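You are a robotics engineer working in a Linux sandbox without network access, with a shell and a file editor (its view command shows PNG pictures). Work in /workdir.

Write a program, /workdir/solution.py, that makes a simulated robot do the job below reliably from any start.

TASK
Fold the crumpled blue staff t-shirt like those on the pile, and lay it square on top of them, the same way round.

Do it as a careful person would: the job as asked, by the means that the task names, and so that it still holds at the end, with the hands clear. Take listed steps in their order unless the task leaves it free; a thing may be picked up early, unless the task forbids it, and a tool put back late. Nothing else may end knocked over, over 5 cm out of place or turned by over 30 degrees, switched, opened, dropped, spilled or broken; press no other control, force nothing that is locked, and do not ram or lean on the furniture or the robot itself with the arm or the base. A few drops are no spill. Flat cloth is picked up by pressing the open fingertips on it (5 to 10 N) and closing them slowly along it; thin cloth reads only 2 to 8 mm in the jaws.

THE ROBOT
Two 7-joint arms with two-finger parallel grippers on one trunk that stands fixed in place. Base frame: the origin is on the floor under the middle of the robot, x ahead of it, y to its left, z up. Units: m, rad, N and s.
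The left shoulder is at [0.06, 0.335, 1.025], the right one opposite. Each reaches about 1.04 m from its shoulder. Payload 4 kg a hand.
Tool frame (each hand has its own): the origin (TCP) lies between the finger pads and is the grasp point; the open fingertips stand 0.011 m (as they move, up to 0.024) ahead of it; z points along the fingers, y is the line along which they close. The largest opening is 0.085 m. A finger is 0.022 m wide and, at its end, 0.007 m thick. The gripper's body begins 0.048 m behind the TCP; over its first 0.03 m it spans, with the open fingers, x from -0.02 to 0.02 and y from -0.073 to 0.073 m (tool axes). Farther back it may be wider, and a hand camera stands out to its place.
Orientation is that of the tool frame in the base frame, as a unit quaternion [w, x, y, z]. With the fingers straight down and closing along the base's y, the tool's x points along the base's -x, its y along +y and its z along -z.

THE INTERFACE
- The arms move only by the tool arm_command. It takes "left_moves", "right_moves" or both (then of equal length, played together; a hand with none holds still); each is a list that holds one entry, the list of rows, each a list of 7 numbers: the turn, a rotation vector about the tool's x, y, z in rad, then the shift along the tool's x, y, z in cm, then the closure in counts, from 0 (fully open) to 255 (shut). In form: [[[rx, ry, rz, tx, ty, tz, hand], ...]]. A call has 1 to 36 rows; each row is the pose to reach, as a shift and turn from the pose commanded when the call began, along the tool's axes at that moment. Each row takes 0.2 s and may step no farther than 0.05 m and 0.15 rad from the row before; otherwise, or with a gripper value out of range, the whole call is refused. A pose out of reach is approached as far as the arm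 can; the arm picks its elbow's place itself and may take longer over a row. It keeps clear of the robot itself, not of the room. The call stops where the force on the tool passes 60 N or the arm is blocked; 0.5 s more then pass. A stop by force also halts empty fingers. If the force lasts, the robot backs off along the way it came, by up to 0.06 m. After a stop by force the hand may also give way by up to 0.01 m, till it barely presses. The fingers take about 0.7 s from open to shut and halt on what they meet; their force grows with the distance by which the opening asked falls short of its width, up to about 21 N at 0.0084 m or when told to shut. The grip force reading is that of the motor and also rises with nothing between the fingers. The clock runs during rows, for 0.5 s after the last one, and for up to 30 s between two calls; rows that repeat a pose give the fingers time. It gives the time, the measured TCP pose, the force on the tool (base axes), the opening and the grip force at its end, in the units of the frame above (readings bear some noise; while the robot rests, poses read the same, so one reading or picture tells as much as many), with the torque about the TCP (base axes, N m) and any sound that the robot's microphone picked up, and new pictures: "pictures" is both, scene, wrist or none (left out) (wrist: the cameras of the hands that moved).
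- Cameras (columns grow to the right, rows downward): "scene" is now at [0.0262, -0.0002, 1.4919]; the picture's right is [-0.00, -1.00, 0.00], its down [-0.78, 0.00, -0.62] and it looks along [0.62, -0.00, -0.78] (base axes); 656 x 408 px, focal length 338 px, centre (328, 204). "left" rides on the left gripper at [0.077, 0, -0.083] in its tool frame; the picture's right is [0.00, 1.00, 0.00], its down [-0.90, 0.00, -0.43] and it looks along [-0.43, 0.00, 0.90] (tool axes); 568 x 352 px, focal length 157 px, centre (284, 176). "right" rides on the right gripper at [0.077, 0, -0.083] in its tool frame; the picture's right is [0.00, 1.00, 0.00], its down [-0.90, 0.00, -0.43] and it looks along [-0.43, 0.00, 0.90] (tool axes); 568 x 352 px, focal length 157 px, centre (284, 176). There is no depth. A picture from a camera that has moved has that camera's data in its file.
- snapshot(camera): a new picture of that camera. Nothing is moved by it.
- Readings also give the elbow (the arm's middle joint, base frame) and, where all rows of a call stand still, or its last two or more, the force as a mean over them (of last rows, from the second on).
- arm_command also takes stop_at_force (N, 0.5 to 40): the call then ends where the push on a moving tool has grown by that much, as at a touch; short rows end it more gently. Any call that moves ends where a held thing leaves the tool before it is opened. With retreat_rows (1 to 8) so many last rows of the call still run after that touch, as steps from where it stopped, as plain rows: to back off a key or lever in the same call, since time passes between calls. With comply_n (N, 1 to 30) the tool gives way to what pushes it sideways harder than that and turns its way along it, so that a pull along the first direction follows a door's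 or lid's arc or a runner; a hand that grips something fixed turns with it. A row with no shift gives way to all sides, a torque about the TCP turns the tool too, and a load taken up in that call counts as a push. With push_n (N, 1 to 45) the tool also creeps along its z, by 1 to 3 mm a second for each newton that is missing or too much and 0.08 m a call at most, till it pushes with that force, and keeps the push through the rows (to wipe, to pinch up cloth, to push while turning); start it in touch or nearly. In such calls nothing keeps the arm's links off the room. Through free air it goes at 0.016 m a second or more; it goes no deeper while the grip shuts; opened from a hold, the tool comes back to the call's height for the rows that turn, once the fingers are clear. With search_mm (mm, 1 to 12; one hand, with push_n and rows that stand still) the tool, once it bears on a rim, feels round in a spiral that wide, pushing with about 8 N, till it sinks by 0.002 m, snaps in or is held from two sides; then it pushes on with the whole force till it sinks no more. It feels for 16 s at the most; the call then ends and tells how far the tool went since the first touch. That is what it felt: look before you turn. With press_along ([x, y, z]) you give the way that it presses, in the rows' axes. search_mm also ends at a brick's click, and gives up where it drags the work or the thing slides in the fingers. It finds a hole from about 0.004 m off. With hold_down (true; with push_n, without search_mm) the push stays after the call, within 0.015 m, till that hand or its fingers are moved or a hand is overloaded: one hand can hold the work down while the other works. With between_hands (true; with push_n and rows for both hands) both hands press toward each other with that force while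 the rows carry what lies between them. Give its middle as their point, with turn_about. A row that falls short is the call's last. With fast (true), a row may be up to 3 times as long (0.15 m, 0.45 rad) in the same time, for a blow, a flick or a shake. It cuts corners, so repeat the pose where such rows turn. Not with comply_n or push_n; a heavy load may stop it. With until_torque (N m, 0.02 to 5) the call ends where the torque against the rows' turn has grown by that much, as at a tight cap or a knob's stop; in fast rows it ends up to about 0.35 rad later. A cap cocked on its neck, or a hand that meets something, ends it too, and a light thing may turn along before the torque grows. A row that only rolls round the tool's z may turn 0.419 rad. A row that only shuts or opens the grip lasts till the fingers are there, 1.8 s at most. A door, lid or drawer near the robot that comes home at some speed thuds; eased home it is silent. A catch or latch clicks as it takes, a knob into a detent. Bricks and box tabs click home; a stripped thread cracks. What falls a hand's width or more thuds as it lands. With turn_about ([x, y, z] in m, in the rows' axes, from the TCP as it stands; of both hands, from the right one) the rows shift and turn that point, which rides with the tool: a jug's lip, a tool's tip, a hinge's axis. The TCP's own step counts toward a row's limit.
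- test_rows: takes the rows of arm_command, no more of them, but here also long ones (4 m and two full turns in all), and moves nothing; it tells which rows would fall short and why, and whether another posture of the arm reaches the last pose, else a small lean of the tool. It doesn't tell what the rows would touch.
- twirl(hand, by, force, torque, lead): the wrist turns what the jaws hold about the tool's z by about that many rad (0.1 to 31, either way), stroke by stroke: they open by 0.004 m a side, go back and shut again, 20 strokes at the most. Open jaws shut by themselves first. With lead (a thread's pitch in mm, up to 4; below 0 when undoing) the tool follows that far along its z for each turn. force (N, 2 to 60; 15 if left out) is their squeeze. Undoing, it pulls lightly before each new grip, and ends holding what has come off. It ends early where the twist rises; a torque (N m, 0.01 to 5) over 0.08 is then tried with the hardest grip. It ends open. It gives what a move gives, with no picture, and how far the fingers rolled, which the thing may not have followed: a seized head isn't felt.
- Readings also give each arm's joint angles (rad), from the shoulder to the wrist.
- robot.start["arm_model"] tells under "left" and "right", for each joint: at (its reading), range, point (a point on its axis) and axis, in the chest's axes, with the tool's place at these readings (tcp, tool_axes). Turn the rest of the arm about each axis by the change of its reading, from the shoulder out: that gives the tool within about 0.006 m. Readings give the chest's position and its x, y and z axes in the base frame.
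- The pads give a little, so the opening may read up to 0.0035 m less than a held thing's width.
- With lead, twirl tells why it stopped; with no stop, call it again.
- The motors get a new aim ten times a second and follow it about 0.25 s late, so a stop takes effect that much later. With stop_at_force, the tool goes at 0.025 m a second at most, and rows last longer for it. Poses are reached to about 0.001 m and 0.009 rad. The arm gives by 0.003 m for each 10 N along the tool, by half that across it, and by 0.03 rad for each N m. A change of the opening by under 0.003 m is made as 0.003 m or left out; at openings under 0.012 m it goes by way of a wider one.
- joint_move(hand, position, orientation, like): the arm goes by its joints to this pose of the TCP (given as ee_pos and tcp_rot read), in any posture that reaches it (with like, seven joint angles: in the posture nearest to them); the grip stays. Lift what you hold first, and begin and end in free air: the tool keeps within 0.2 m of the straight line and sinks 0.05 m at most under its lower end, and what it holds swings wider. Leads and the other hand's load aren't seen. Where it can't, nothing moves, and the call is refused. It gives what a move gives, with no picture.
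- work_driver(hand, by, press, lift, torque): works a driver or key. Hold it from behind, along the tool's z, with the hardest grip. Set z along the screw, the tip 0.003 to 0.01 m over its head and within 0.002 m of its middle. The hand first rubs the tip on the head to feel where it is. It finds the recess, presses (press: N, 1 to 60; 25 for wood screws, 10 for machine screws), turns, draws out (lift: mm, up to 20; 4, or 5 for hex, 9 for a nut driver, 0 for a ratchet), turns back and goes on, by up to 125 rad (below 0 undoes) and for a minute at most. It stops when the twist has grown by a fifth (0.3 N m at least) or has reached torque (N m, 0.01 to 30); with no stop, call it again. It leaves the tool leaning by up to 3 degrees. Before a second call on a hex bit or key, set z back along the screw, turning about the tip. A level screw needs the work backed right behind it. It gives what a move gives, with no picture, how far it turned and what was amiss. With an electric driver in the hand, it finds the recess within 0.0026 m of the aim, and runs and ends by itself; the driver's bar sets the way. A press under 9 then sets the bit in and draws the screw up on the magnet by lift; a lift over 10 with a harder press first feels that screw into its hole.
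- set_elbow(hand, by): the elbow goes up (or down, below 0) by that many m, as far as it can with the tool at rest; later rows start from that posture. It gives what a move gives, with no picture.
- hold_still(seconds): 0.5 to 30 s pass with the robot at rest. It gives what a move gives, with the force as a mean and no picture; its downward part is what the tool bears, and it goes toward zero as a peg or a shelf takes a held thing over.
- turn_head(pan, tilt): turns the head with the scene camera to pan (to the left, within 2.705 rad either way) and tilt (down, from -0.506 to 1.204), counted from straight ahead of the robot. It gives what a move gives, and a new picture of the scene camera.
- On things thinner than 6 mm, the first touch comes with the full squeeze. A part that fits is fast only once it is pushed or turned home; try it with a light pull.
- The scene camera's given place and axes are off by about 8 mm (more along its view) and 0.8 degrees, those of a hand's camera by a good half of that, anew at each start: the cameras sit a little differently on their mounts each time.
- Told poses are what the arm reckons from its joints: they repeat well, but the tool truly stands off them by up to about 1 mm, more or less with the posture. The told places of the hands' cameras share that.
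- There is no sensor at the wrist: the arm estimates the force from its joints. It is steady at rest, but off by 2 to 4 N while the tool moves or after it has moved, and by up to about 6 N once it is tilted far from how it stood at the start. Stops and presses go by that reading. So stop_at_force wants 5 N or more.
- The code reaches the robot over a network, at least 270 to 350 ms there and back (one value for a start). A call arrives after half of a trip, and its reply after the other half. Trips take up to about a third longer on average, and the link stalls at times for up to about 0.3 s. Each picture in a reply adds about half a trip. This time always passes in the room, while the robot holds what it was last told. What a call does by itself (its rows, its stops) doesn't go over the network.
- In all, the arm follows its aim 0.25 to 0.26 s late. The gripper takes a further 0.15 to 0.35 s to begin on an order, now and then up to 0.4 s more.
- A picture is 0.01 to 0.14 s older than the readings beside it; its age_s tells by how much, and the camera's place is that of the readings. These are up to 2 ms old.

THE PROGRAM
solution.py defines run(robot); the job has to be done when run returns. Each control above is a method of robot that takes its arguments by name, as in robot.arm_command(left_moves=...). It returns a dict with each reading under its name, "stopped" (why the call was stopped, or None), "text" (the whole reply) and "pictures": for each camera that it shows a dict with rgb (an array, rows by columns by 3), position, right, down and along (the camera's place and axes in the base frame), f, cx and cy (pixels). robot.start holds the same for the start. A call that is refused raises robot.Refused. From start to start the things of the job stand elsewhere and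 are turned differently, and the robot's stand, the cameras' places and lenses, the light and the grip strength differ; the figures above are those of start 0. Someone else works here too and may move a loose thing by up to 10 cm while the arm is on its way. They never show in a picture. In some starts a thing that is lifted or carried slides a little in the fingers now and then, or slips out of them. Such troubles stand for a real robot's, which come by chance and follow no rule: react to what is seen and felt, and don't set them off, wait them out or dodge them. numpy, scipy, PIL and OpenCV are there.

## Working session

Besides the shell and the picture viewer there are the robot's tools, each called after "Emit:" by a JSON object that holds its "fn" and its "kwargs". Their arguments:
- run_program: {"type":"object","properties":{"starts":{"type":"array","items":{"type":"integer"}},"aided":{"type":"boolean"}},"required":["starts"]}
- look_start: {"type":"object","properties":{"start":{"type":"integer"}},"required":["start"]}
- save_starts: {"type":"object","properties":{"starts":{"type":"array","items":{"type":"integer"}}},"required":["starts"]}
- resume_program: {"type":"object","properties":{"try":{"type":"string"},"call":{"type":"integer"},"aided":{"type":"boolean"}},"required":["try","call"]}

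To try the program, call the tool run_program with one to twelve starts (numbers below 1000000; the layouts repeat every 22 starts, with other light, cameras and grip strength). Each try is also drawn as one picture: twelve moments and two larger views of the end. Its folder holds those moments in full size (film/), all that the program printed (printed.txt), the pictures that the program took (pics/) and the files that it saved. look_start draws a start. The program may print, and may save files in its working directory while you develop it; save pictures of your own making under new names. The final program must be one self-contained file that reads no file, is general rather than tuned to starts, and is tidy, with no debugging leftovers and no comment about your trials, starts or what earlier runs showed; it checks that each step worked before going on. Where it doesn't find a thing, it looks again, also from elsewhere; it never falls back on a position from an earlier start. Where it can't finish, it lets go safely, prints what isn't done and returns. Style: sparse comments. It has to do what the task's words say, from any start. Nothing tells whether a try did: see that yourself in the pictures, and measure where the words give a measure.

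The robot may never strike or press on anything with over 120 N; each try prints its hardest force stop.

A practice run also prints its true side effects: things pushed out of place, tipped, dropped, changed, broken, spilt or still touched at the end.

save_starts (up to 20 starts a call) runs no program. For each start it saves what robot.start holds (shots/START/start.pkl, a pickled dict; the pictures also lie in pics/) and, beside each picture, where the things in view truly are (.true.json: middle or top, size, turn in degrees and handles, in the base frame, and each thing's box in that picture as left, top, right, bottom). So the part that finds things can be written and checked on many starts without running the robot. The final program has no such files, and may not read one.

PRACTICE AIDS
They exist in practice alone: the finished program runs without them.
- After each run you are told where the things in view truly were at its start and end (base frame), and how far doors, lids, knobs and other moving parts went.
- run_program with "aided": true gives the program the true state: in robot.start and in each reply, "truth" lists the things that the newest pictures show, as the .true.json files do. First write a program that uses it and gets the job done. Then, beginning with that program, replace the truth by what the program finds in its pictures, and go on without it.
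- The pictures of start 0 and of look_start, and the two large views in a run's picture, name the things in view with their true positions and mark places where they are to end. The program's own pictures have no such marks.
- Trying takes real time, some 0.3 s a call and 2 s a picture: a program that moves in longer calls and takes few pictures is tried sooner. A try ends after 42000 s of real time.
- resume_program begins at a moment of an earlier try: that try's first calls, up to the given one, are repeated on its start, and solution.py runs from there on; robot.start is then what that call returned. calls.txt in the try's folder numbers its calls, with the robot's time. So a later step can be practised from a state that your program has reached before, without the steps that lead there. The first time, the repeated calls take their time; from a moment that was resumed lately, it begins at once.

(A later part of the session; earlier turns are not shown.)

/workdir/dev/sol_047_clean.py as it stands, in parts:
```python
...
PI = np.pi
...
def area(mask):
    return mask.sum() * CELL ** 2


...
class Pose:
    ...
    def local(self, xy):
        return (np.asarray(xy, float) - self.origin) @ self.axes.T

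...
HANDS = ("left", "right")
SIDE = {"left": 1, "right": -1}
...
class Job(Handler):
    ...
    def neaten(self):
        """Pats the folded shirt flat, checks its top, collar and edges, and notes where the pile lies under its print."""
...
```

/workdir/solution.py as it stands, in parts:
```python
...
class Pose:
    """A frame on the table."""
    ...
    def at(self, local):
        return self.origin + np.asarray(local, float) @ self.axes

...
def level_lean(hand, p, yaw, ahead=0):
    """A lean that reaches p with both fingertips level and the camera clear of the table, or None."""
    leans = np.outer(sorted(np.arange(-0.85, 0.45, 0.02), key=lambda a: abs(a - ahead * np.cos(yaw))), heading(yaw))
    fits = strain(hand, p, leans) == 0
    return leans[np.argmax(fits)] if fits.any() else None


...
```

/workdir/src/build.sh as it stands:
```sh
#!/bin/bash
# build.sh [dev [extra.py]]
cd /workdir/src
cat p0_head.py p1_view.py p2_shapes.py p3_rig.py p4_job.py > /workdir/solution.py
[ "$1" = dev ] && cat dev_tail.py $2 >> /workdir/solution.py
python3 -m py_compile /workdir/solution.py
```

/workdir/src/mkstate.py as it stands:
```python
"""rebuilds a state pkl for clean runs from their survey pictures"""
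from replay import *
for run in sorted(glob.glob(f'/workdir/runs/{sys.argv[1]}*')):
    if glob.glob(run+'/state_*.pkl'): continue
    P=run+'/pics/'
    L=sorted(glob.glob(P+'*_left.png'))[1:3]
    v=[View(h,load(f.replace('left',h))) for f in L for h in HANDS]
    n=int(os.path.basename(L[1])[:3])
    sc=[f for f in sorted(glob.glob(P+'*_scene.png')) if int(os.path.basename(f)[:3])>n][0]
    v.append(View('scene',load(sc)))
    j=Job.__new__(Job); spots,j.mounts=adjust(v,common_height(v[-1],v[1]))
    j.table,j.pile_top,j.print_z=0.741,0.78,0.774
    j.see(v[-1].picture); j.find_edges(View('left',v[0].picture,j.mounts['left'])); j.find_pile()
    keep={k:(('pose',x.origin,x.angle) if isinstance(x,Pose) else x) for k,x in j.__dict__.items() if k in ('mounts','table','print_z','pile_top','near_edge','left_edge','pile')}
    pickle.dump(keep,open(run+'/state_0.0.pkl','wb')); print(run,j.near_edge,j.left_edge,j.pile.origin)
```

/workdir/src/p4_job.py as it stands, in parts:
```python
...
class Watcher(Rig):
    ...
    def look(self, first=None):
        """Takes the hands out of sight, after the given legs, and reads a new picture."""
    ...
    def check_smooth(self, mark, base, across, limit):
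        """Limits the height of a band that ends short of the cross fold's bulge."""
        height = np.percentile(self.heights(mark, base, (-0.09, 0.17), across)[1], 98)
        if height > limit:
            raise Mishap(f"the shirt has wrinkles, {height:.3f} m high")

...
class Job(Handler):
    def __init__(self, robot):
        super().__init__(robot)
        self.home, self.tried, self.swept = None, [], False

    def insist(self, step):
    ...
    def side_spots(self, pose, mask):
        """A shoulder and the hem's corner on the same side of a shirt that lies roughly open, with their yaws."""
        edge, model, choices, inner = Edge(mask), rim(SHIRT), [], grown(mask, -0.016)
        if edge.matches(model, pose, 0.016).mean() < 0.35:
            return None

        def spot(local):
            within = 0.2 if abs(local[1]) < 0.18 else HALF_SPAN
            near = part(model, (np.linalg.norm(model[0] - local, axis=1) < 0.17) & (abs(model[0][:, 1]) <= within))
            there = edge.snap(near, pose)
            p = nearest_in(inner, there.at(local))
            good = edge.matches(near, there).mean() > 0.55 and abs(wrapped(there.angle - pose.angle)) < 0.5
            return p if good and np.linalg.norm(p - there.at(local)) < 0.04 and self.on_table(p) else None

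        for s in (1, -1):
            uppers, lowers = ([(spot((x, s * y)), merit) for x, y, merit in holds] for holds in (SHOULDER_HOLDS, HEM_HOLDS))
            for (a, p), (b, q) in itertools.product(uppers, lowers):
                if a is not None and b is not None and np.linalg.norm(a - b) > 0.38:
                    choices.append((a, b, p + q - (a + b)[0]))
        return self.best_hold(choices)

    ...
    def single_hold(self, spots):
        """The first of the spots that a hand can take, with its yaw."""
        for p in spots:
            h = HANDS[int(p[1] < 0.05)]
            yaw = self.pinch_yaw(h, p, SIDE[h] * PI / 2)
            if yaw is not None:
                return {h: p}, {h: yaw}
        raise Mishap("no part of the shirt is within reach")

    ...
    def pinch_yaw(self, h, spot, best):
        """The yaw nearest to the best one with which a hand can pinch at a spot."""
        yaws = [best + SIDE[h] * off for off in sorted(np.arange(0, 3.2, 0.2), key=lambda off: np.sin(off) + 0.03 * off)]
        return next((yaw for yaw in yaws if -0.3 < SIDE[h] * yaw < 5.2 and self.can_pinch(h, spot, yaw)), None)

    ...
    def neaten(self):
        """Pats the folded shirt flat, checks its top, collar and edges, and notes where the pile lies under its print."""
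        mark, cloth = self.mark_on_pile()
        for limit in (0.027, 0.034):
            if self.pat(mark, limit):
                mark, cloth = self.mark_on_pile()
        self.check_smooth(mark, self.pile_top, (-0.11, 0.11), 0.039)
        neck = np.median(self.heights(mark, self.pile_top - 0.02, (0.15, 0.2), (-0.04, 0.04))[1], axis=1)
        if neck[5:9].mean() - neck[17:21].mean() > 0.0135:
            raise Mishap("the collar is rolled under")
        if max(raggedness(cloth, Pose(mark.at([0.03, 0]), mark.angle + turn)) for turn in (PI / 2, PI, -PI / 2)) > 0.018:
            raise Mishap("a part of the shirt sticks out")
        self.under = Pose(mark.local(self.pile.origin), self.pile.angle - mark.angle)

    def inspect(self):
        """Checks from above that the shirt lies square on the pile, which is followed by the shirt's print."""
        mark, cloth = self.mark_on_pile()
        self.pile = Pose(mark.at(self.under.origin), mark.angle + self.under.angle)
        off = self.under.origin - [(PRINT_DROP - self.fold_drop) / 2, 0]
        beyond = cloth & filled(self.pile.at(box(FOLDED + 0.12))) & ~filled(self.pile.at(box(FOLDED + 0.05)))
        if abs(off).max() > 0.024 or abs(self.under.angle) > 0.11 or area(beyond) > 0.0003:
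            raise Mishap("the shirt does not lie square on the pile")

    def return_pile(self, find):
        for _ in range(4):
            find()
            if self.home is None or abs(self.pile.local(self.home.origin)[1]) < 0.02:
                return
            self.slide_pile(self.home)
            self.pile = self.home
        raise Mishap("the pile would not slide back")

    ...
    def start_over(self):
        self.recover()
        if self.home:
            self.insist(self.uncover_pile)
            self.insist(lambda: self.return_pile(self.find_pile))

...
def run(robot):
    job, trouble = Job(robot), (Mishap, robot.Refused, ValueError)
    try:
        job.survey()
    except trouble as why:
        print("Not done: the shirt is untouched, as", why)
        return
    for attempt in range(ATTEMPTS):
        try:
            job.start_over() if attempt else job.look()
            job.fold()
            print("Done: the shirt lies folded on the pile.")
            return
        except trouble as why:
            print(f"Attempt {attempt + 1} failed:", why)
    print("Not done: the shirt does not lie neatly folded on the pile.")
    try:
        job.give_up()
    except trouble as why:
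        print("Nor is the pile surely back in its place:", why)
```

```bash
cd /workdir/src; python3 - <<'E'
s=open('p4_job.py').read()
def rep(a,b):
    global s
    assert s.count(a)==1,(a,s.count(a))
    s=s.replace(a,b)
rep("abs(self.pile.local(self.home.origin)[1]) < 0.02:","abs(self.pile.local(self.home.origin)[1]) < 0.033:")
rep("self.home, self.tried, self.swept = None, [], False\n","self.home, self.tried, self.swept, self.slack = None, [], False, 0\n")
rep("self.check_smooth(mark, self.pile_top, (-0.11, 0.11), 0.039)","self.check_smooth(mark, self.pile_top, (-0.11, 0.11), 0.037 + self.slack)")
rep("if abs(off).max() > 0.024 or abs(self.under.angle) > 0.11 or area(beyond) > 0.0003:",
    "if (abs(off) - self.slack > (0.022, 0.015)).any() or abs(self.under.angle) > 0.11 or area(beyond) > 0.0003:")
rep("""        try:
            job.start_over() if attempt else job.look()
""","""        job.slack = 0.002 * (attempt // 2)
        try:
            job.start_over() if attempt else job.look()
""")
rep("""        for p in spots:
            h = HANDS[int(p[1] < 0.05)]
            yaw = self.pinch_yaw(h, p, SIDE[h] * PI / 2)
            if yaw is not None:
""","""        for p, h in itertools.product(spots, HANDS):
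            yaw = self.pinch_yaw(h, p, SIDE[h] * PI / 2)
            if yaw is not None and SIDE[h] * p[1] > -0.15:
""")
open('p4_job.py','w').write(s)
E
cat t_ret.py; cat t_neg.py; cat t_mock2.py; python3 t_ret.py 047; python3 t_ret.py 046
```

```text
from t_over import *
for name,v,z,mark,cloth in looks(sys.argv[1:]):
    if z>0.78 and np.linalg.norm(mark.local(v.position[:2]))<0.045: print(name,z,mark.origin,round(np.degrees(mark.angle),1),v.position)
from t_over import *
rows=[]
L=looks(sys.argv[1:])
def im_of(name,v,z,mark):
    g=np.stack(np.meshgrid(np.arange(0.28,-0.19,-0.002),np.arange(0.39,-0.39,-0.002),indexing='ij'),-1)
    if z>0.78: g=g[:,:290]
    top=v.top(z); im=np.dstack([sample(top[...,c],mark.at(g)) for c in range(3)]); im=(255*(im*0.68/np.median(im[60:180,140:240,2]))**1.5).clip(0,255).astype(np.uint8)
    im=np.ascontiguousarray(im); cv2.putText(im,name.replace('start','s')+f' {np.degrees(mark.angle):.0f}',(2,12),0,0.45,(255,0,0),1); return im
first=[l for k,l in enumerate(L) if np.linalg.norm(l[3].local(l[1].position[:2]))<0.052]
for a,b in zip(first,first[1:]):
    if a[2]<0.78 and b[2]>0.78 and a[0].split()[0]==b[0].split()[0]: rows.append((a[3].angle,np.hstack([im_of(*a[:4]),im_of(*b[:4])])))
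rows=[r for _,r in sorted(rows,key=lambda r:r[0]>-1)]
while len(rows)%3: rows.append(rows[0]*0)
Image.fromarray(np.vstack([np.hstack(rows[i:i+3]) for i in range(0,len(rows),3)])).save('/workdir/pics/t.png')
import sys,pickle,os; sys.path.insert(0,'/workdir/dev'); sys.path.insert(0,'/workdir')
from vis import load
from mock import Mock
import numpy as np
os.makedirs('/tmp/mock',exist_ok=True); os.chdir('/tmp/mock')
import solution as S
S.DEV_PICS=False
R='/workdir/runs/040_start11/'
class M(Mock):
    def __init__(m,i):
        super().__init__(i); m.w=0; m.scene=load(R+'pics/100_scene.png'); m.r['stopped']=None; m.r.pop('truth')
    def arm_command(m,**k):
        r=super().arm_command(**k); r['stopped']=None; r['pictures']={'scene':m.scene}
        if k.get('pictures')=='wrist':
            r['pictures']={'right':load(f'{R}pics/{101+m.w%4}_right.png')}; m.w+=1
        return r
m=M(11); job=S.restore(m,open(R+'state_303.2.pkl','rb').read()); job.see(m.scene)
job.drifted=lambda h:False; job.expected=job.pile.origin; job.measure_fold(); m.w=0; job.check_smooth=lambda *a:S.Job.check_smooth(job,*a[:3],1); job.look(); job.neaten(); job.inspect(); job.look()
047_start20 113_right 0.794 [ 0.657 -0.229] -0.7 [ 0.658 -0.219  1.183]
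047_start20 122_right 0.804 [ 0.656 -0.183] 1.7 [ 0.656 -0.182  1.195]
047_start20 126_right 0.804 [ 0.656 -0.183] 1.6 [ 0.657 -0.18   1.196]
047_start20 134_right 0.804 [ 0.665 -0.544] -0.5 [ 0.662 -0.551  1.195]
047_start21 083_right 0.794 [ 0.663 -0.22 ] 1.2 [ 0.651 -0.222  1.181]
047_start21 092_right 0.804 [ 0.665 -0.186] 1.5 [ 0.649 -0.185  1.191]
047_start21 126_right 0.804 [ 0.666 -0.187] 0.8 [ 0.649 -0.184  1.19 ]
047_start21 131_right 0.804 [ 0.666 -0.187] 0.9 [ 0.652 -0.184  1.191]
047_start21 137_right 0.804 [ 0.669 -0.546] -1.7 [ 0.653 -0.551  1.191]
047_start23 083_right 0.794 [ 0.643 -0.243] -0.2 [ 0.655 -0.217  1.179]
047_start23 092_right 0.804 [ 0.658 -0.183] -1.1 [ 0.655 -0.18   1.188]
047_start23 126_right 0.804 [ 0.659 -0.184] -1.8 [ 0.655 -0.179  1.188]
047_start23 130_right 0.804 [ 0.659 -0.183] -1.7 [ 0.655 -0.178  1.19 ]
047_start23 136_right 0.804 [ 0.664 -0.475] -6.3 [ 0.658 -0.499  1.189]
047_start23 142_right 0.804 [ 0.662 -0.478] -5.7 [ 0.658 -0.498  1.189]
047_start23 148_right 0.804 [ 0.662 -0.479] -5.6 [ 0.658 -0.498  1.189]
047_start23 239_right 0.794 [ 0.648 -0.233] -4.0 [ 0.639 -0.221  1.179]
047_start23 247_right 0.804 [ 0.632 -0.167] 2.6 [ 0.639 -0.183  1.19 ]
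047_start23 279_right 0.804 [ 0.634 -0.168] 0.5 [ 0.639 -0.183  1.189]
047_start23 305_right 0.804 [ 0.633 -0.167] 0.2 [ 0.638 -0.183  1.187]
047_start23 309_right 0.804 [ 0.633 -0.167] 0.1 [ 0.64  -0.183  1.189]
047_start23 315_right 0.804 [ 0.651 -0.482] -0.9 [ 0.656 -0.499  1.19 ]
047_start47 216_right 0.794 [ 0.65 -0.22] 2.1 [ 0.66  -0.223  1.186]
047_start47 224_right 0.804 [ 0.663 -0.19 ] 3.7 [ 0.66  -0.186  1.196]
047_start47 256_right 0.804 [ 0.663 -0.19 ] 2.7 [ 0.658 -0.185  1.194]
047_start47 273_right 0.804 [ 0.663 -0.19 ] 2.7 [ 0.659 -0.184  1.196]
047_start47 277_right 0.804 [ 0.663 -0.189] 3.0 [ 0.659 -0.183  1.196]
047_start47 283_right 0.804 [ 0.668 -0.499] 1.1 [ 0.663 -0.501  1.194]
046_start116 087_right 0.794 [ 0.645 -0.224] -0.3 [ 0.652 -0.222  1.187]
046_start116 096_right 0.804 [ 0.656 -0.184] -0.6 [ 0.65  -0.185  1.198]
046_start116 130_right 0.804 [ 0.657 -0.185] -0.9 [ 0.651 -0.185  1.196]
046_start116 139_right 0.804 [ 0.663 -0.399] -2.7 [ 0.657 -0.406  1.196]
046_start40 203_right 0.794 [ 0.657 -0.216] -2.2 [ 0.657 -0.222  1.189]
046_start40 211_right 0.804 [ 0.66  -0.188] 1.2 [ 0.658 -0.184  1.199]
046_start40 243_right 0.804 [ 0.66 -0.19] 0.3 [ 0.658 -0.185  1.199]
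046_start40 372_right 0.794 [ 0.663 -0.223] -0.3 [ 0.656 -0.22   1.188]
046_start40 380_right 0.804 [ 0.664 -0.185] 1.2 [ 0.655 -0.183  1.197]
046_start40 411_right 0.804 [ 0.664 -0.186] 1.6 [ 0.654 -0.184  1.198]
046_start40 422_right 0.804 [ 0.671 -0.543] 0.8 [ 0.656 -0.548  1.199]
046_start41 105_right 0.794 [ 0.66  -0.218] -0.7 [ 0.651 -0.225  1.182]
046_start41 114_right 0.804 [ 0.663 -0.19 ] 1.8 [ 0.651 -0.186  1.194]
046_start41 147_right 0.804 [ 0.662 -0.189] 1.0 [ 0.653 -0.187  1.192]
046_start41 157_right 0.804 [ 0.666 -0.508] -0.8 [ 0.656 -0.505  1.193]
046_start74 082_right 0.794 [ 0.66  -0.219] -6.4 [ 0.655 -0.22   1.178]
046_start74 096_right 0.804 [ 0.65  -0.191] -1.9 [ 0.651 -0.183  1.195]
046_start74 130_right 0.804 [ 0.65 -0.19] -0.6 [ 0.652 -0.181  1.193]
046_start74 140_right 0.804 [ 0.658 -0.549] -1.8 [ 0.658 -0.549  1.193]
046_start79 409_right 0.794 [ 0.657 -0.221] -0.2 [ 0.662 -0.221  1.187]
046_start79 417_right 0.804 [ 0.664 -0.185] -0.6 [ 0.661 -0.184  1.194]
046_start79 427_right 0.804 [ 0.664 -0.183] 0.2 [ 0.662 -0.183  1.195]
046_start79 436_right 0.804 [ 0.669 -0.542] -1.8 [ 0.663 -0.55   1.195]
046_start80 122_right 0.794 [ 0.657 -0.224] -1.9 [ 0.659 -0.221  1.188]
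046_start80 130_right 0.804 [ 0.657 -0.195] -0.1 [ 0.658 -0.185  1.197]
046_start80 163_right 0.804 [ 0.658 -0.198] -0.2 [ 0.656 -0.186  1.197]
046_start80 255_right 0.794 [ 0.65  -0.216] 0.1 [ 0.659 -0.228  1.19 ]
046_start80 263_right 0.804 [ 0.657 -0.188] -0.0 [ 0.661 -0.189  1.2  ]
046_start80 295_right 0.804 [ 0.66  -0.189] 0.2 [ 0.659 -0.191  1.199]
046_start80 738_right 0.794 [ 0.648 -0.222] -1.0 [ 0.656 -0.228  1.189]
046_start80 750_right 0.804 [ 0.66  -0.179] -3.0 [ 0.656 -0.19   1.199]
046_start80 781_right 0.804 [ 0.66 -0.18] -1.8 [ 0.657 -0.189  1.2  ]
046_start80 790_right 0.804 [ 0.664 -0.394] -3.7 [ 0.661 -0.406  1.199]
```

```bash
cd /workdir/src; python3 - <<'E'
s=open('p4_job.py').read()
a="choices.append((a, b, p + q - (a + b)[0]))"
assert s.count(a)==1
s=s.replace(a,"choices.append((a, b, p + q - (a + b)[0] + 0.3 * (a[1] > b[1])))")
open('p4_job.py','w').write(s)
E
./build.sh dev; python3 t_mock2.py | tail -8; ./build.sh; cd /workdir; python3 - <<'E'
import numpy as np, time, solution as S
j=S.Job.__new__(S.Job); j.table=0.74
pile=S.Pose((0.71,-0.19),-0.05)
import itertools
for x,y in itertools.product((0.13,0,-0.12),(0.09,-0.09)):
    p=pile.at([x,y]); sp,yw=j.single_hold([p]); h=list(sp)[0]
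    print(np.round(p,2),h,round(yw[h],2),S.level_lean(h,np.r_[p,0.789],yw[h]))
for p in [(0.55,-0.14),(0.9,-0.14),(0.98,-0.1),(0.98,0.1),(0.55,0.45),(0.55,-0.3)]:
    try: print(p,j.single_hold([np.array(p)]))
    except S.Mishap as e: print(p,e)
t=time.time()
try: j.single_hold([np.array([1.2,0.])]*200)
except S.Mishap: print(time.time()-t)
E
grep -n "truth\|DEV\|pickle" solution.py; awk 'length>132' solution.py | wc -l; python3 -m pyflakes solution.py 2>&1 | head
```

```text
[heights] t=90.3 real=1  | r [ 0.591 -0.241  1.085] e=0/0 F=[0. 0. 0.] g=85.0 qr=[-0.3,0.5,-0.9,1.4,0.4,1.4,2.6]
  == heights [0.01  0.018 0.026 0.03  0.032 0.034]
  == heights [0.022 0.022 0.024 0.026 0.026 0.028]
[mark] t=91.8 real=1  | r [ 0.596 -0.183  1.085] e=0/0 F=[0. 0. 0.] g=85.0 qr=[-0.3,0.5,-0.9,1.4,0.4,1.4,2.6]
  == mark (array([ 0.652, -0.187]), np.float64(3.2)) 
  == inspect None ((array([0.048, 0.002]), np.float64(-2.4)), (array([ 0.7  , -0.182]), np.float64(0.7)))
[look] t=95.3 real=1  | l [0.48 0.62 1.05] e=0/0 F=[0. 0. 0.] g=85.0 | r [ 0.42 -0.68  1.05] e=0/0 F=[0. 0. 0.] g=85.0 ql=[-0.1,0.5,-0.7,1.3,0.3,1.4,2.5] qr=[-0.3,0.5,-0.9,1.4,0.4,1.4,2.6]
      corners=[[0.787,-0.287,0.755],[0.736,0.276,0.783],[0.634,0.24,0.749],[0.726,-0.309,0.754]] top_z=0.801 own_corners=[[0.64,-0.076,0.742],[0.647,-0.109,0.742],[0.588,0.124,0.742],[0.661,0.254,0.747]] lies_open=0.27 neck=[0.797,0.201,0.745]
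[ 0.84 -0.11] left 2.17 [ 0.41218901 -0.602495  ]
[ 0.84 -0.29] right -1.97 [0.23754519 0.56184721]
[ 0.71 -0.1 ] left 1.57 [-3.00038466e-17 -4.90000000e-01]
[ 0.71 -0.28] right -1.57 [-6.123234e-19  1.000000e-02]
[ 0.59 -0.09] left 1.57 [-6.123234e-19 -1.000000e-02]
[ 0.59 -0.27] right -1.57 [-6.123234e-19  1.000000e-02]
(0.55, -0.14) ({'left': array([ 0.55, -0.14])}, {'left': np.float64(1.5707963267948966)})
(0.9, -0.14) ({'right': array([ 0.9 , -0.14])}, {'right': np.float64(-2.1707963267948966)})
(0.98, -0.1) ({'right': array([ 0.98, -0.1 ])}, {'right': np.float64(-2.7707963267948967)})
(0.98, 0.1) ({'left': array([0.98, 0.1 ])}, {'left': np.float64(2.7707963267948967)})
(0.55, 0.45) ({'left': array([0.55, 0.45])}, {'left': np.float64(1.5707963267948966)})
(0.55, -0.3) ({'right': array([ 0.55, -0.3 ])}, {'right': np.float64(-1.5707963267948966)})
0.6841416358947754
0
python3.13: No module named pyflakes
```

```bash
cd /workdir; cp solution.py dev/sol_048_clean.py
```

```text
(no output)
```

Emit:
{"fn": "run_program", "kwargs": {"starts": [73,97,121,144]}}

```text
start 73: the program ran to its end; ended at 373 s after 114 calls; force stops 0; side effects: none; picture: runs/048_start73/film.png
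truly, at the start (base frame, m): blue staff t-shirt middle [0.664, 0.043, 0.761], its own corners (two of the hem, then the upper outer ends) [[0.579, -0.058, 0.742], [0.582, -0.091, 0.742], [0.544, 0.146, 0.742], [0.627, 0.269, 0.747]], the middle of its top edge [0.758, 0.205, 0.745], 27% lying open
truly, at the end (base frame, m): blue staff t-shirt middle [0.694, -0.505, 0.79], its own corners (two of the hem, then the upper outer ends) [[0.836, -0.458, 0.781], [0.833, -0.543, 0.792], [0.727, -0.451, 0.78], [0.748, -0.532, 0.784]], the middle of its top edge [0.873, -0.525, 0.781], 29% lying open
Done: the shirt lies folded on the pile.

start 97: the program ran to its end; ended at 378 s after 113 calls; force stops 0; side effects: none; picture: runs/048_start97/film.png
truly, at the start (base frame, m): blue staff t-shirt middle [0.654, 0.034, 0.761], its own corners (two of the hem, then the upper outer ends) [[0.558, -0.057, 0.742], [0.558, -0.091, 0.742], [0.546, 0.149, 0.742], [0.641, 0.262, 0.747]], the middle of its top edge [0.765, 0.185, 0.745], 27% lying open; folded blue t-shirt middle [0.71, -0.504, 0.769], turned -89.0 degrees; folded blue t-shirt middle [0.716, -0.512, 0.749], turned -91.0 degrees
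truly, at the end (base frame, m): blue staff t-shirt middle [0.685, -0.5, 0.79], its own corners (two of the hem, then the upper outer ends) [[0.81, -0.447, 0.782], [0.804, -0.526, 0.786], [0.729, -0.474, 0.78], [0.741, -0.534, 0.79]], the middle of its top edge [0.856, -0.515, 0.781], 30% lying open
Done: the shirt lies folded on the pile.

start 121: the program ran to its end; ended at 385 s after 116 calls; force stops 0; side effects: none; picture: runs/048_start121/film.png
truly, at the start (base frame, m): blue staff t-shirt middle [0.717, 0.032, 0.761], its own corners (two of the hem, then the upper outer ends) [[0.64, -0.076, 0.742], [0.647, -0.109, 0.742], [0.588, 0.124, 0.742], [0.66, 0.254, 0.747]], the middle of its top edge [0.797, 0.201, 0.745], 27% lying open; folded blue t-shirt middle [0.71, -0.504, 0.769], turned -89.0 degrees; folded blue t-shirt middle [0.716, -0.512, 0.749], turned -91.0 degrees
truly, at the end (base frame, m): blue staff t-shirt middle [0.688, -0.507, 0.79], its own corners (two of the hem, then the upper outer ends) [[0.822, -0.475, 0.781], [0.825, -0.547, 0.785], [0.734, -0.475, 0.78], [0.733, -0.541, 0.795]], the middle of its top edge [0.876, -0.506, 0.781], 30% lying open; folded blue t-shirt middle [0.711, -0.502, 0.769], turned -92.0 degrees
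Done: the shirt lies folded on the pile.

start 144: the program ran to its end; ended at 412 s after 117 calls; force stops 0; side effects: none; picture: runs/048_start144/film.png
truly, at the start (base frame, m): blue staff t-shirt middle [0.666, 0.032, 0.761], its own corners (two of the hem, then the upper outer ends) [[0.577, -0.066, 0.742], [0.58, -0.1, 0.742], [0.549, 0.139, 0.742], [0.636, 0.259, 0.747]], the middle of its top edge [0.765, 0.191, 0.745], 27% lying open; folded blue t-shirt middle [0.71, -0.504, 0.769], turned -89.0 degrees; folded blue t-shirt middle [0.716, -0.512, 0.749], turned -91.0 degrees
truly, at the end (base frame, m): blue staff t-shirt middle [0.686, -0.508, 0.79], its own corners (two of the hem, then the upper outer ends) [[0.838, -0.444, 0.781], [0.822, -0.55, 0.782], [0.722, -0.461, 0.78], [0.741, -0.544, 0.788]], the middle of its top edge [0.862, -0.522, 0.781], 29% lying open
Done: the shirt lies folded on the pile.
```

```bash
cd /workdir/src; python3 mkstate.py 048; F=1.6 N=4 python3 t_fin.py 048; python3 t_neat.py 048; python3 t_ret.py 048
```

```text
/workdir/runs/048_start121 0.48500000000000004 0.5050000000000001 [ 0.706 -0.505]
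/workdir/runs/048_start144 0.48250000000000004 0.5025 [ 0.711 -0.504]
/workdir/runs/048_start73 0.48000000000000004 0.5050000000000001 [ 0.717 -0.51 ]
/workdir/runs/048_start97 0.48250000000000004 0.5050000000000001 [ 0.708 -0.502]
048_start121 082_right 0.794 [ 0.654 -0.225] -0.4 [ 0.657 -0.223  1.187]
048_start121 091_right 0.804 [ 0.661 -0.189] 1.0 [ 0.656 -0.186  1.199]
048_start121 125_right 0.804 [ 0.661 -0.189] -0.2 [ 0.656 -0.188  1.197]
048_start121 129_right 0.804 [ 0.661 -0.189] -0.1 [ 0.656 -0.188  1.198]
048_start121 136_right 0.804 [ 0.665 -0.496] -1.0 [ 0.659 -0.505  1.198]
048_start144 099_right 0.794 [ 0.658 -0.223] -2.3 [ 0.655 -0.221  1.19 ]
048_start144 108_right 0.804 [ 0.652 -0.185] 2.2 [ 0.655 -0.185  1.201]
048_start144 125_right 0.804 [ 0.651 -0.185] 2.1 [ 0.657 -0.183  1.196]
048_start144 130_right 0.804 [ 0.652 -0.185] 2.0 [ 0.656 -0.182  1.199]
048_start144 136_right 0.794 [ 0.658 -0.504] -0.1 [ 0.663 -0.501  1.195]
048_start73 081_right 0.794 [ 0.655 -0.223] 0.1 [ 0.65  -0.218  1.184]
048_start73 090_right 0.804 [ 0.654 -0.189] 1.2 [ 0.649 -0.18   1.194]
048_start73 124_right 0.804 [ 0.655 -0.19 ] 0.7 [ 0.649 -0.182  1.195]
048_start73 129_right 0.804 [ 0.655 -0.19 ] 0.7 [ 0.65  -0.18   1.193]
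048_start73 135_right 0.804 [ 0.665 -0.499] -1.4 [ 0.66  -0.499  1.194]
048_start97 086_right 0.794 [ 0.662 -0.227] 0.5 [ 0.662 -0.224  1.186]
048_start97 095_right 0.804 [ 0.667 -0.182] -0.7 [ 0.662 -0.187  1.197]
048_start97 122_right 0.804 [ 0.668 -0.182] -1.4 [ 0.662 -0.184  1.198]
048_start97 127_right 0.804 [ 0.669 -0.182] -1.6 [ 0.659 -0.185  1.198]
048_start97 133_right 0.804 [ 0.676 -0.486] -3.1 [ 0.664 -0.503  1.199]Traceback (most recent call last):
  File "/workdir/src/t_neat.py", line 18, in <module>
    try: j.neaten(); r='ok'
         ~~~~~~~~^^
  File "<string>", line 1105, in neaten
AttributeError: 'Job' object has no attribute 'slack'
```

View /workdir/pics/t.png

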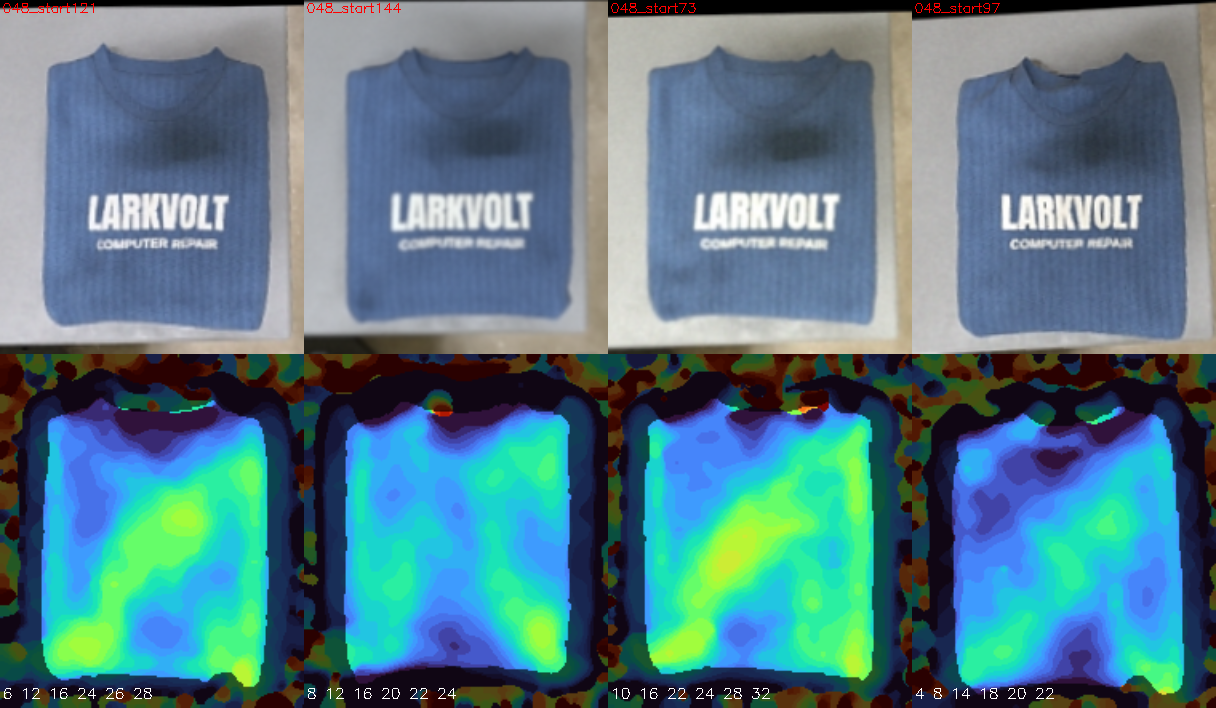

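View /workdir/runs/048_start97/film.png

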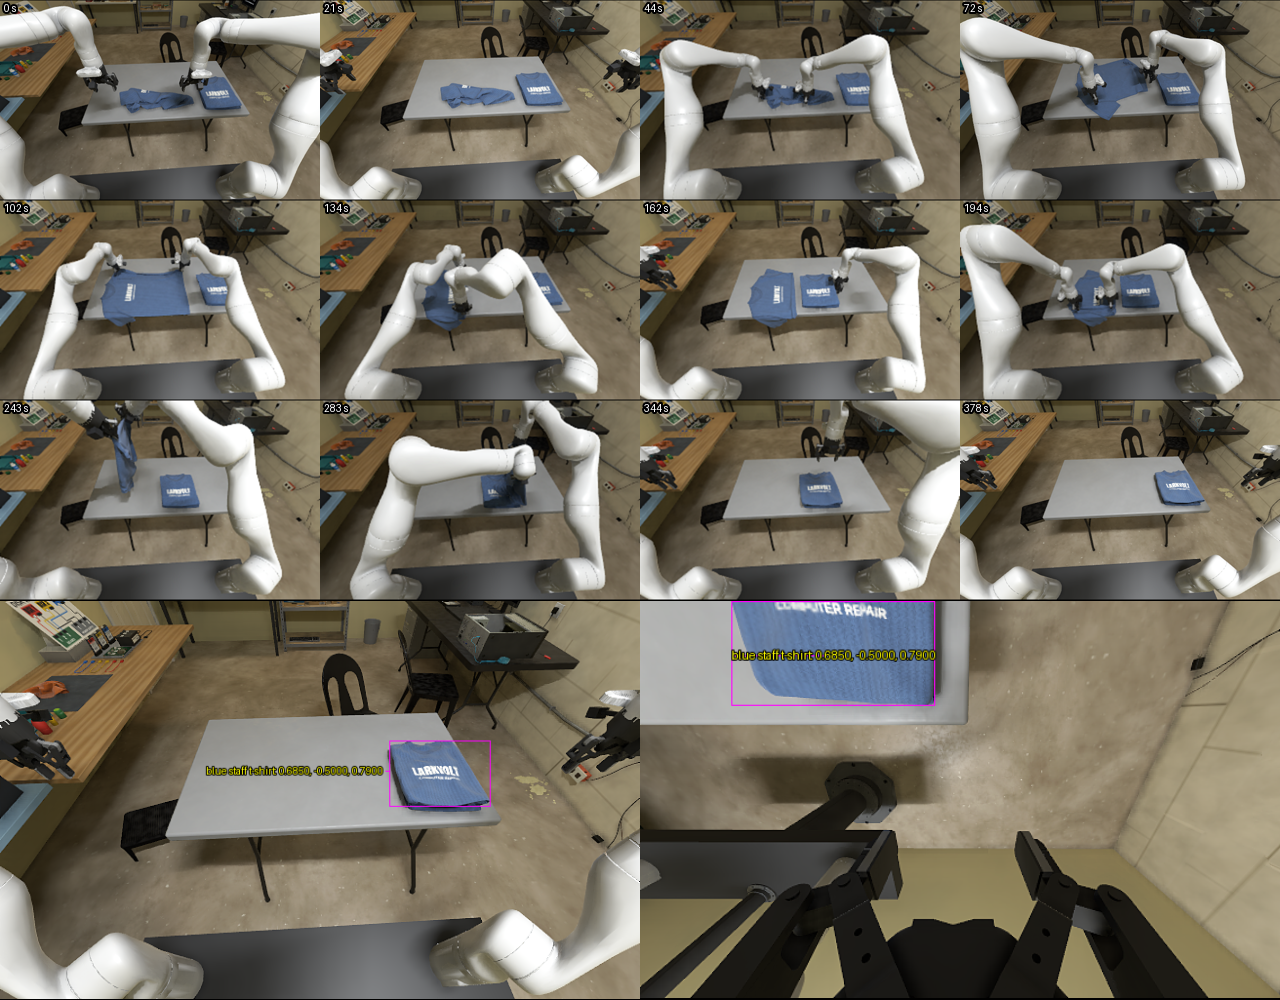

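```bash
cd /workdir/src; cat t_neat.py; cat t_fin.py; ls ../runs/048_start97/film; sed -i 's/try: j.neaten()/j.slack=0\n    try: j.neaten()/' t_neat.py; python3 t_neat.py 048
```

```text
from t_over import *
for pat in sys.argv[1:]:
  for run in sorted(glob.glob(f'/workdir/runs/{pat}*')):
    if not glob.glob(run+'/state_*.pkl'): continue
    j=job_of(run); gs=[]
    for f in sorted(glob.glob(run+'/pics/*_right.png')):
        n=int(os.path.basename(f)[:3]); p=load(f)
        if n<6 or p['along'][2]>-0.93 or p['position'][2]<1.19: continue
        if gs and n-gs[-1][-1][0]<=2 and len(gs[-1])<4: gs[-1].append((n,f))
        else: gs.append([(n,f)])
    for g in gs:
        if len(g)<4: continue
        j.above=[View('right',load(f),j.mounts['right']) for n,f in g]; z=j.pile_top+0.025
        marks,cloth=j.marks(j.above[0],z)
        if not marks: continue
        mark=min(marks,key=lambda m:np.linalg.norm(m.origin-j.above[0].position[:2])).shifted([0,0.004])
        j.at={'right':np.zeros(7)}; moves=[]; j.move=lambda *a,**k:moves.append(1); j.mark_on_pile=lambda:(mark,cloth)
        try: j.neaten(); r='ok'
        except Mishap as e: r=str(e)
        neck=np.median(j.heights(mark, j.pile_top - 0.02, (0.15, 0.2), (-0.04, 0.04))[1], axis=1)
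        print(os.path.basename(run),g[0][0],len(moves)//3,f'p98 {np.percentile(j.heights(mark,j.pile_top,(-0.09,0.17),(-0.11,0.11))[1],98):.3f} neck {neck[5:9].mean()-neck[17:21].mean():.3f}',np.array([raggedness(cloth, Pose(mark.at([0.03, 0]), mark.angle + turn)) for turn in (PI / 2, PI, -PI / 2)]),r)
"""final overhead view + relief of each run"""
from t_rel import *
a,b,c=[],[],[]
for pat in sys.argv[1:]:
  for run in sorted(glob.glob(f'/workdir/runs/{pat}*')):
    j=job_of(run); fs=sorted(glob.glob(run+'/pics/*_right.png'))[-5:]
    views=[View('right',load(f),j.mounts['right']) for f in fs]; z=j.pile_top+0.025
    def pic(v):
        marks,cloth=j.marks(v,z); mark=min(marks,key=lambda m:np.linalg.norm(m.origin-v.position[:2])).shifted([0,0.004])
        g=mark.at(np.stack(np.meshgrid(np.arange(0.27,-0.17,-0.002),np.arange(0.19,-0.19,-0.002),indexing='ij'),-1))
        top=v.top(z); return g,cloth,cv2.resize(np.dstack([sample(top[...,k],g) for k in range(3)]).clip(0,255).astype(np.uint8),None,fx=F,fy=F)
    g,cloth,im=pic(views[0]); H=relief(views[:4],g,j.pile_top+np.arange(-0.004,0.066,0.002))-j.pile_top
    a.append(pic(views[4])[2]); cv2.putText(a[-1],os.path.basename(run),(2,12),0,0.45,(255,0,0),1)
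    k=cv2.applyColorMap((H/0.06*255).clip(0,255).astype(np.uint8),cv2.COLORMAP_TURBO)[...,::-1]*(0.35+0.65*(sample(cloth,g)>0.5))[...,None]
    b.append(cv2.resize(k.astype(np.uint8),None,fx=F,fy=F))
    txt=' '.join(f'{1000*q:.0f}' for q in np.percentile(H[50:180,40:150],[5,25,50,75,90,98])); cv2.putText(b[-1],txt,(2,int(215*F)),0,0.5,(255,255,255),1)
n=int(os.environ.get('N',3))
while len(a)%n: a.append(a[0]*0); b.append(b[0]*0)
Image.fromarray(np.vstack([np.hstack(x[i:i+n]) for i in range(0,len(a),n) for x in (a,b)])).save('/workdir/pics/t.png')
00_0s.png
01_21s.png
02_44s.png
03_72s.png
04_102s.png
05_134s.png
06_162s.png
07_194s.png
08_243s.png
09_283s.png
10_344s.png
11_378s.png  File "/workdir/src/t_neat.py", line 20
    except Mishap as e: r=str(e)
SyntaxError: expected 'except' or 'finally' block
```

```bash
cd /workdir/src; python3 - <<'E'
s=open('t_neat.py').read()
s=s.replace("j.slack=0\n    try: j.neaten()","j.slack=0\n        try: j.neaten()")
open('t_neat.py','w').write(s)
E
python3 t_neat.py 048; cat t_over.py t_meas.py t_slab.py; cat p2_shapes.py
```

```text
048_start121 91 15 p98 0.040 neck 0.005 [0.004 0.009 0.003] the shirt has wrinkles, 0.040 m high
048_start121 125 5 p98 0.028 neck 0.003 [0.003 0.009 0.004] ok
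048_start144 108 5 p98 0.032 neck 0.008 [0.003 0.008 0.003] ok
048_start144 125 1 p98 0.026 neck 0.006 [0.003 0.007 0.005] ok
048_start73 90 15 p98 0.042 neck 0.008 [0.004 0.011 0.004] the shirt has wrinkles, 0.042 m high
048_start73 124 8 p98 0.032 neck 0.006 [0.003 0.01  0.004] ok
048_start97 95 7 p98 0.032 neck 0.015 [0.004 0.009 0.004] the collar is rolled under
048_start97 122 0 p98 0.022 neck 0.012 [0.005 0.008 0.004] ok
"""overhead looks in the print's frame"""
import sys; sys.path.insert(0,'/workdir/src')
from replay import *
def looks(pats):
    out=[]
    for pat in pats:
      for run in sorted(glob.glob(f'/workdir/runs/{pat}*')):
        try: j=job_of(run)
        except Exception: j=None
        if not glob.glob(run+'/state_*.pkl'):
            j=job_of('/workdir/runs/025_start8'); j.mounts={h:np.zeros(6) for h in ('left','right','scene')}
        last=None
        for f in sorted(glob.glob(run+'/pics/*_left.png')+glob.glob(run+'/pics/*_right.png')):
            n=os.path.basename(f)[:-4]; h=n[4:]; p=load(f)
            if int(n[:3])<6 or p['along'][2]>-0.93: continue
            z=p["position"][2]
            z=0.75 if z<1.16 else 0.794 if z<1.194 else 0.804
            v=View(h,p,j.mounts[h]); marks,cloth=j.marks(v,z)
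            marks=[m for m in marks if np.linalg.norm(m.origin-p['position'][:2])<0.13]
            if not marks: continue
            out.append((os.path.basename(run)+' '+n,v,z,marks[0].shifted([0,0.004]),cloth))
    return out
if __name__=='__main__':
    ims=[]
    for name,v,z,mark,cloth in looks(sys.argv[2:]):
        g=np.stack(np.meshgrid(np.arange(0.27,-0.17,-0.002),np.arange(0.2,-0.2,-0.002),indexing='ij'),-1)
        top=v.top(z); im=np.dstack([sample(top[...,c],mark.at(g)) for c in range(3)]).clip(0,255).astype(np.uint8)
        im=np.ascontiguousarray(im); cv2.putText(im,name.replace('start','s')+f' {z}',(2,12),0,0.36,(255,255,0),1); ims.append(im)
    c=int(sys.argv[1])
    while len(ims)%c: ims.append(ims[0]*0)
    Image.fromarray(np.vstack([np.hstack(ims[i:i+c]) for i in range(0,len(ims),c)])).save('/workdir/pics/t.png')
import sys; sys.path.insert(0,'/workdir/src')
from replay import *
ims=[]
def show(r,p,z,hand='right'):
    run='/workdir/runs/'+r; j=job_of(run)
    v=View(hand,load(f'{run}/pics/{p}.png'),j.mounts[hand]); marks,cloth=j.marks(v,z); mark=min(marks,key=lambda m:m.origin[1]).shifted([0,0.004])
    g=np.stack(np.meshgrid(np.arange(0.28,-0.2,-0.001),np.arange(0.19,-0.19,-0.001),indexing='ij'),-1)
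    uv=v.pixels(np.dstack([mark.at(g),np.full(g.shape[:2],z)])).astype(np.float32)
    im=cv2.remap(v.picture['rgb'],uv[...,0],uv[...,1],cv2.INTER_CUBIC)
    m=largest(sample(cloth,mark.at(g))>0.5); q=g[m]
    print(r,p,'print',mark.origin,'x',q[:,0].min().round(3),q[:,0].max().round(3),'y',q[:,1].min().round(3),q[:,1].max().round(3),'len',np.ptp(q[:,0]).round(3),'wid',np.ptp(q[:,1]).round(3),'mid width',m[200:380].sum(1).mean().round(0))
    for x in (0.25,0.2,0.15,0,-0.1,-0.15): cv2.line(im,(0,int((0.28-x)*1000)),(12,int((0.28-x)*1000)),(255,0,0),1)
    ims.append(im)
show('023_start0','003_right',0.779); show('023_start0','002_right',0.779); show('023_start0','098_right',0.804); show('023_start5','088_right',0.804); show('024_start13','114_right',0.804)
Image.fromarray(np.hstack(ims)).save('/workdir/pics/t.png')
from replay import *
j=job_of('/workdir/runs/040_start11')
ims=[]
for n in ('089','100','122'):
    p=load(f'/workdir/runs/040_start11/pics/{n}_scene.png'); v=View('scene',p,j.mounts['scene'])
    K=5; im=cv2.resize(p['rgb'],None,fx=K,fy=K,interpolation=cv2.INTER_CUBIC)
    for pose,col in ((j.pile,(255,255,0)),(Pose((0.703,-0.195),0.017),(255,0,0))):
        for z in (0.779,0.759):
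            for q in v.pixels(np.c_[pose.at(box((0.356,0.278))),[z]*4]): cv2.circle(im,tuple(((q+0.5)*K).astype(int).tolist()),2,col,-1)
    c=(v.pixels(np.array([0.53,-0.19,0.77]))*K).astype(int)
    ims.append(im[c[1]-120:c[1]+70,c[0]-380:c[0]+400])
a=np.array(Image.open('/workdir/pics/t.png')); b=np.vstack(ims)
H=max(len(a),len(b)); Image.fromarray(np.hstack([np.pad(x,((0,H-len(x)),(0,0),(0,0))) for x in (a,b)])).save('/workdir/pics/t.png')


# ---------------------------------------------------------------- shapes

# The shirt's frame: origin between the collar's peaks, x toward the collar, y to the left of that.
LENGTH, HALF_BODY, HALF_SPAN = 0.68, 0.237, 0.365
HALF_SHIRT = np.array([(-LENGTH, 0), (-LENGTH, -0.234), (-0.27, -0.243), (-0.28, -0.3), (-0.16, -HALF_SPAN),
                       (-0.06, -0.205), (0, -0.078), (-0.018, -0.04), (-0.02, 0)])
SHIRT = np.vstack([HALF_SHIRT, HALF_SHIRT[-2:0:-1] * [1, -1]])
PRINT_DROP = 0.224
FOLDED = np.array([0.36, 0.28])
PILE_PRINT_DROP = 0.048
PRINT_SKEW = 0.015


class Pose:
    """A frame on the table."""

    def __init__(self, origin, angle):
        self.origin, self.angle = np.asarray(origin, float), wrapped(angle)
        self.axes = np.array([heading(angle), heading(angle + PI / 2)])

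    def at(self, local):
        return self.origin + np.asarray(local, float) @ self.axes

    def local(self, xy):
        return (np.asarray(xy, float) - self.origin) @ self.axes.T

    def shifted(self, local):
        return Pose(self.at(local), self.angle)


def box(size):
    return np.array([(-1, -1), (1, -1), (1, 1), (-1, 1)]) * np.asarray(size) / 2


def rim(polygon, step=0.005):
    """Evenly spaced points round a polygon, counterclockwise, and their outward normals."""
    polygon = np.asarray(polygon, float)
    if cv2.contourArea(polygon.astype(np.float32), oriented=True) < 0:
        polygon = polygon[::-1]
    closed = np.vstack([polygon, polygon[:1]])
    way = np.r_[0, np.cumsum(np.linalg.norm(np.diff(closed, axis=0), axis=1))]
    points = np.c_[tuple(np.interp(np.arange(0, way[-1] - step / 2, step), way, c) for c in closed.T)]
    along = np.roll(points, -2, 0) - np.roll(points, 2, 0)
    return points, along[:, ::-1] * [1, -1] / (np.linalg.norm(along, axis=1, keepdims=True) + 1e-9)


class Edge:
    """The outline of a mask, to which model outlines are fitted."""

    def __init__(self, mask):
        self.points, self.normals = rim(outline(mask), CELL)
        self.tree = cKDTree(np.c_[self.points, 0.015 * self.normals])

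    def nearest(self, model, pose):
        return self.tree.query(np.c_[pose.at(model[0]), 0.015 * model[1] @ pose.axes])

    def matches(self, model, pose, within=0.012):
        return self.nearest(model, pose)[0] < within

    def snap(self, model, pose, scales=(0.06, 0.04, 0.03, 0.02, 0.015, 0.01, 0.01, 0.007, 0.007)):
        for scale in scales:
            miss, k = self.nearest(model, pose)
            points, n = pose.at(model[0]), self.normals[k]
            middle = points.mean(0)
            arm = points - middle
            J = np.c_[n, arm[:, 0] * n[:, 1] - arm[:, 1] * n[:, 0]]
            weighted = J.T / (1 + (miss / scale) ** 2) ** 2
            gaps = ((self.points[k] - points) * n).sum(1)
            step = np.linalg.solve(weighted @ J + np.diag([0.3, 0.3, 0.01]), weighted @ gaps)
            pose = Pose(Pose(middle + step[:2], step[2]).at(pose.origin - middle), pose.angle + step[2])
        return pose


def part(model, chosen):
    return model[0][chosen], model[1][chosen]


def depths(mask, pose, across):
    """How far a mask reaches along a pose's x, at each of the offsets across that."""
    steps = np.arange(0.05, 0.25, 0.001)
    inside = sample(mask, pose.at(np.stack(np.meshgrid(steps, across), -1))) > 0.5
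    return steps[0] + 0.001 * inside.cumprod(1).sum(1)


def raggedness(mask, pose):
    """By how much the mask's edge ahead of a pose departs from a straight line."""
    across = np.linspace(-0.11, 0.11, 23)
    edge = depths(mask, pose, across)
    return np.ptp(edge - np.polyval(np.polyfit(across, edge, 1), across))


def prints(top, white):
    """The whole prints in a top view, as poses with x toward the collar."""
    labels, n = ndi.label(grown(white, 0.012))
    found = []
    for k in range(1, n + 1):
        patch, red = labels == k, top[..., 0]
        if area(patch) < 0.008:
            continue
        ground = np.median(red[patch & ~grown(white, 0.005)])
        weight = np.clip(red[patch] - ground - 0.15 * (np.percentile(red[patch], 95) - ground), 0, None)
        middle = np.average(MAP[patch], 0, weight)
        spread, axes = np.linalg.eigh(np.cov(MAP[patch].T, aweights=weight))
        up = axes[:, 0] * -np.sign(weight @ ((MAP[patch] - middle) @ axes[:, 0]) ** 3)
        if 0.041 < spread[1] ** 0.5 < 0.062 and 0.012 < spread[0] ** 0.5 < 0.028:
            found.append(Pose(middle, bearing(up) - PRINT_SKEW))
    return found


def fit_shirt(mask):
    """The pose at which most of the spread shirt's outline lies on the mask's."""
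    edge, model, middle = Edge(mask), rim(SHIRT, 0.012), MAP[mask].mean(0)
    tries = [Pose(middle, a).shifted([0.31 + dx, dy]) for a in np.arange(0, 2 * PI, PI / 8)
             for dx, dy in ((0, 0), (0.05, 0), (-0.05, 0), (0, 0.06), (0, -0.06))]
    return max((edge.snap(model, p) for p in tries), key=lambda p: np.exp(-(edge.nearest(model, p)[0] / 0.012) ** 2).sum())


def corners(top, mask):
    """Spots just inside the corners of the cloth, each with a merit that is high for sharp and smooth ones."""
    points = rim(outline(mask), CELL)[0]
    ahead, behind = np.roll(points, -12, 0) - points, np.roll(points, 12, 0) - points
    opening = np.angle((behind @ [1, 1j]) / (ahead @ [1, 1j])) % (2 * PI)
    shade = np.log(top[..., 2] + 10)
    creases = abs(ndi.gaussian_filter(shade, 1.2) - ndi.gaussian_filter(shade, 3))
    inner, found = grown(mask, -0.012), []
    for k in np.flatnonzero((opening == ndi.minimum_filter1d(opening, 25, mode="wrap")) & (opening < 2.4)):
        inward = unit(ahead[k] + behind[k])
        spot = points[k] + inward * min(0.019 / np.sin(opening[k] / 2), 0.04)
        near = inner & (np.linalg.norm(MAP - spot, axis=2) < 0.035)
        if near.sum() > 20:
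            found.append((spot, -max(opening[k] - 1.7, 0) - min(20 * creases[near].mean(), 1.0)))
    return found
```

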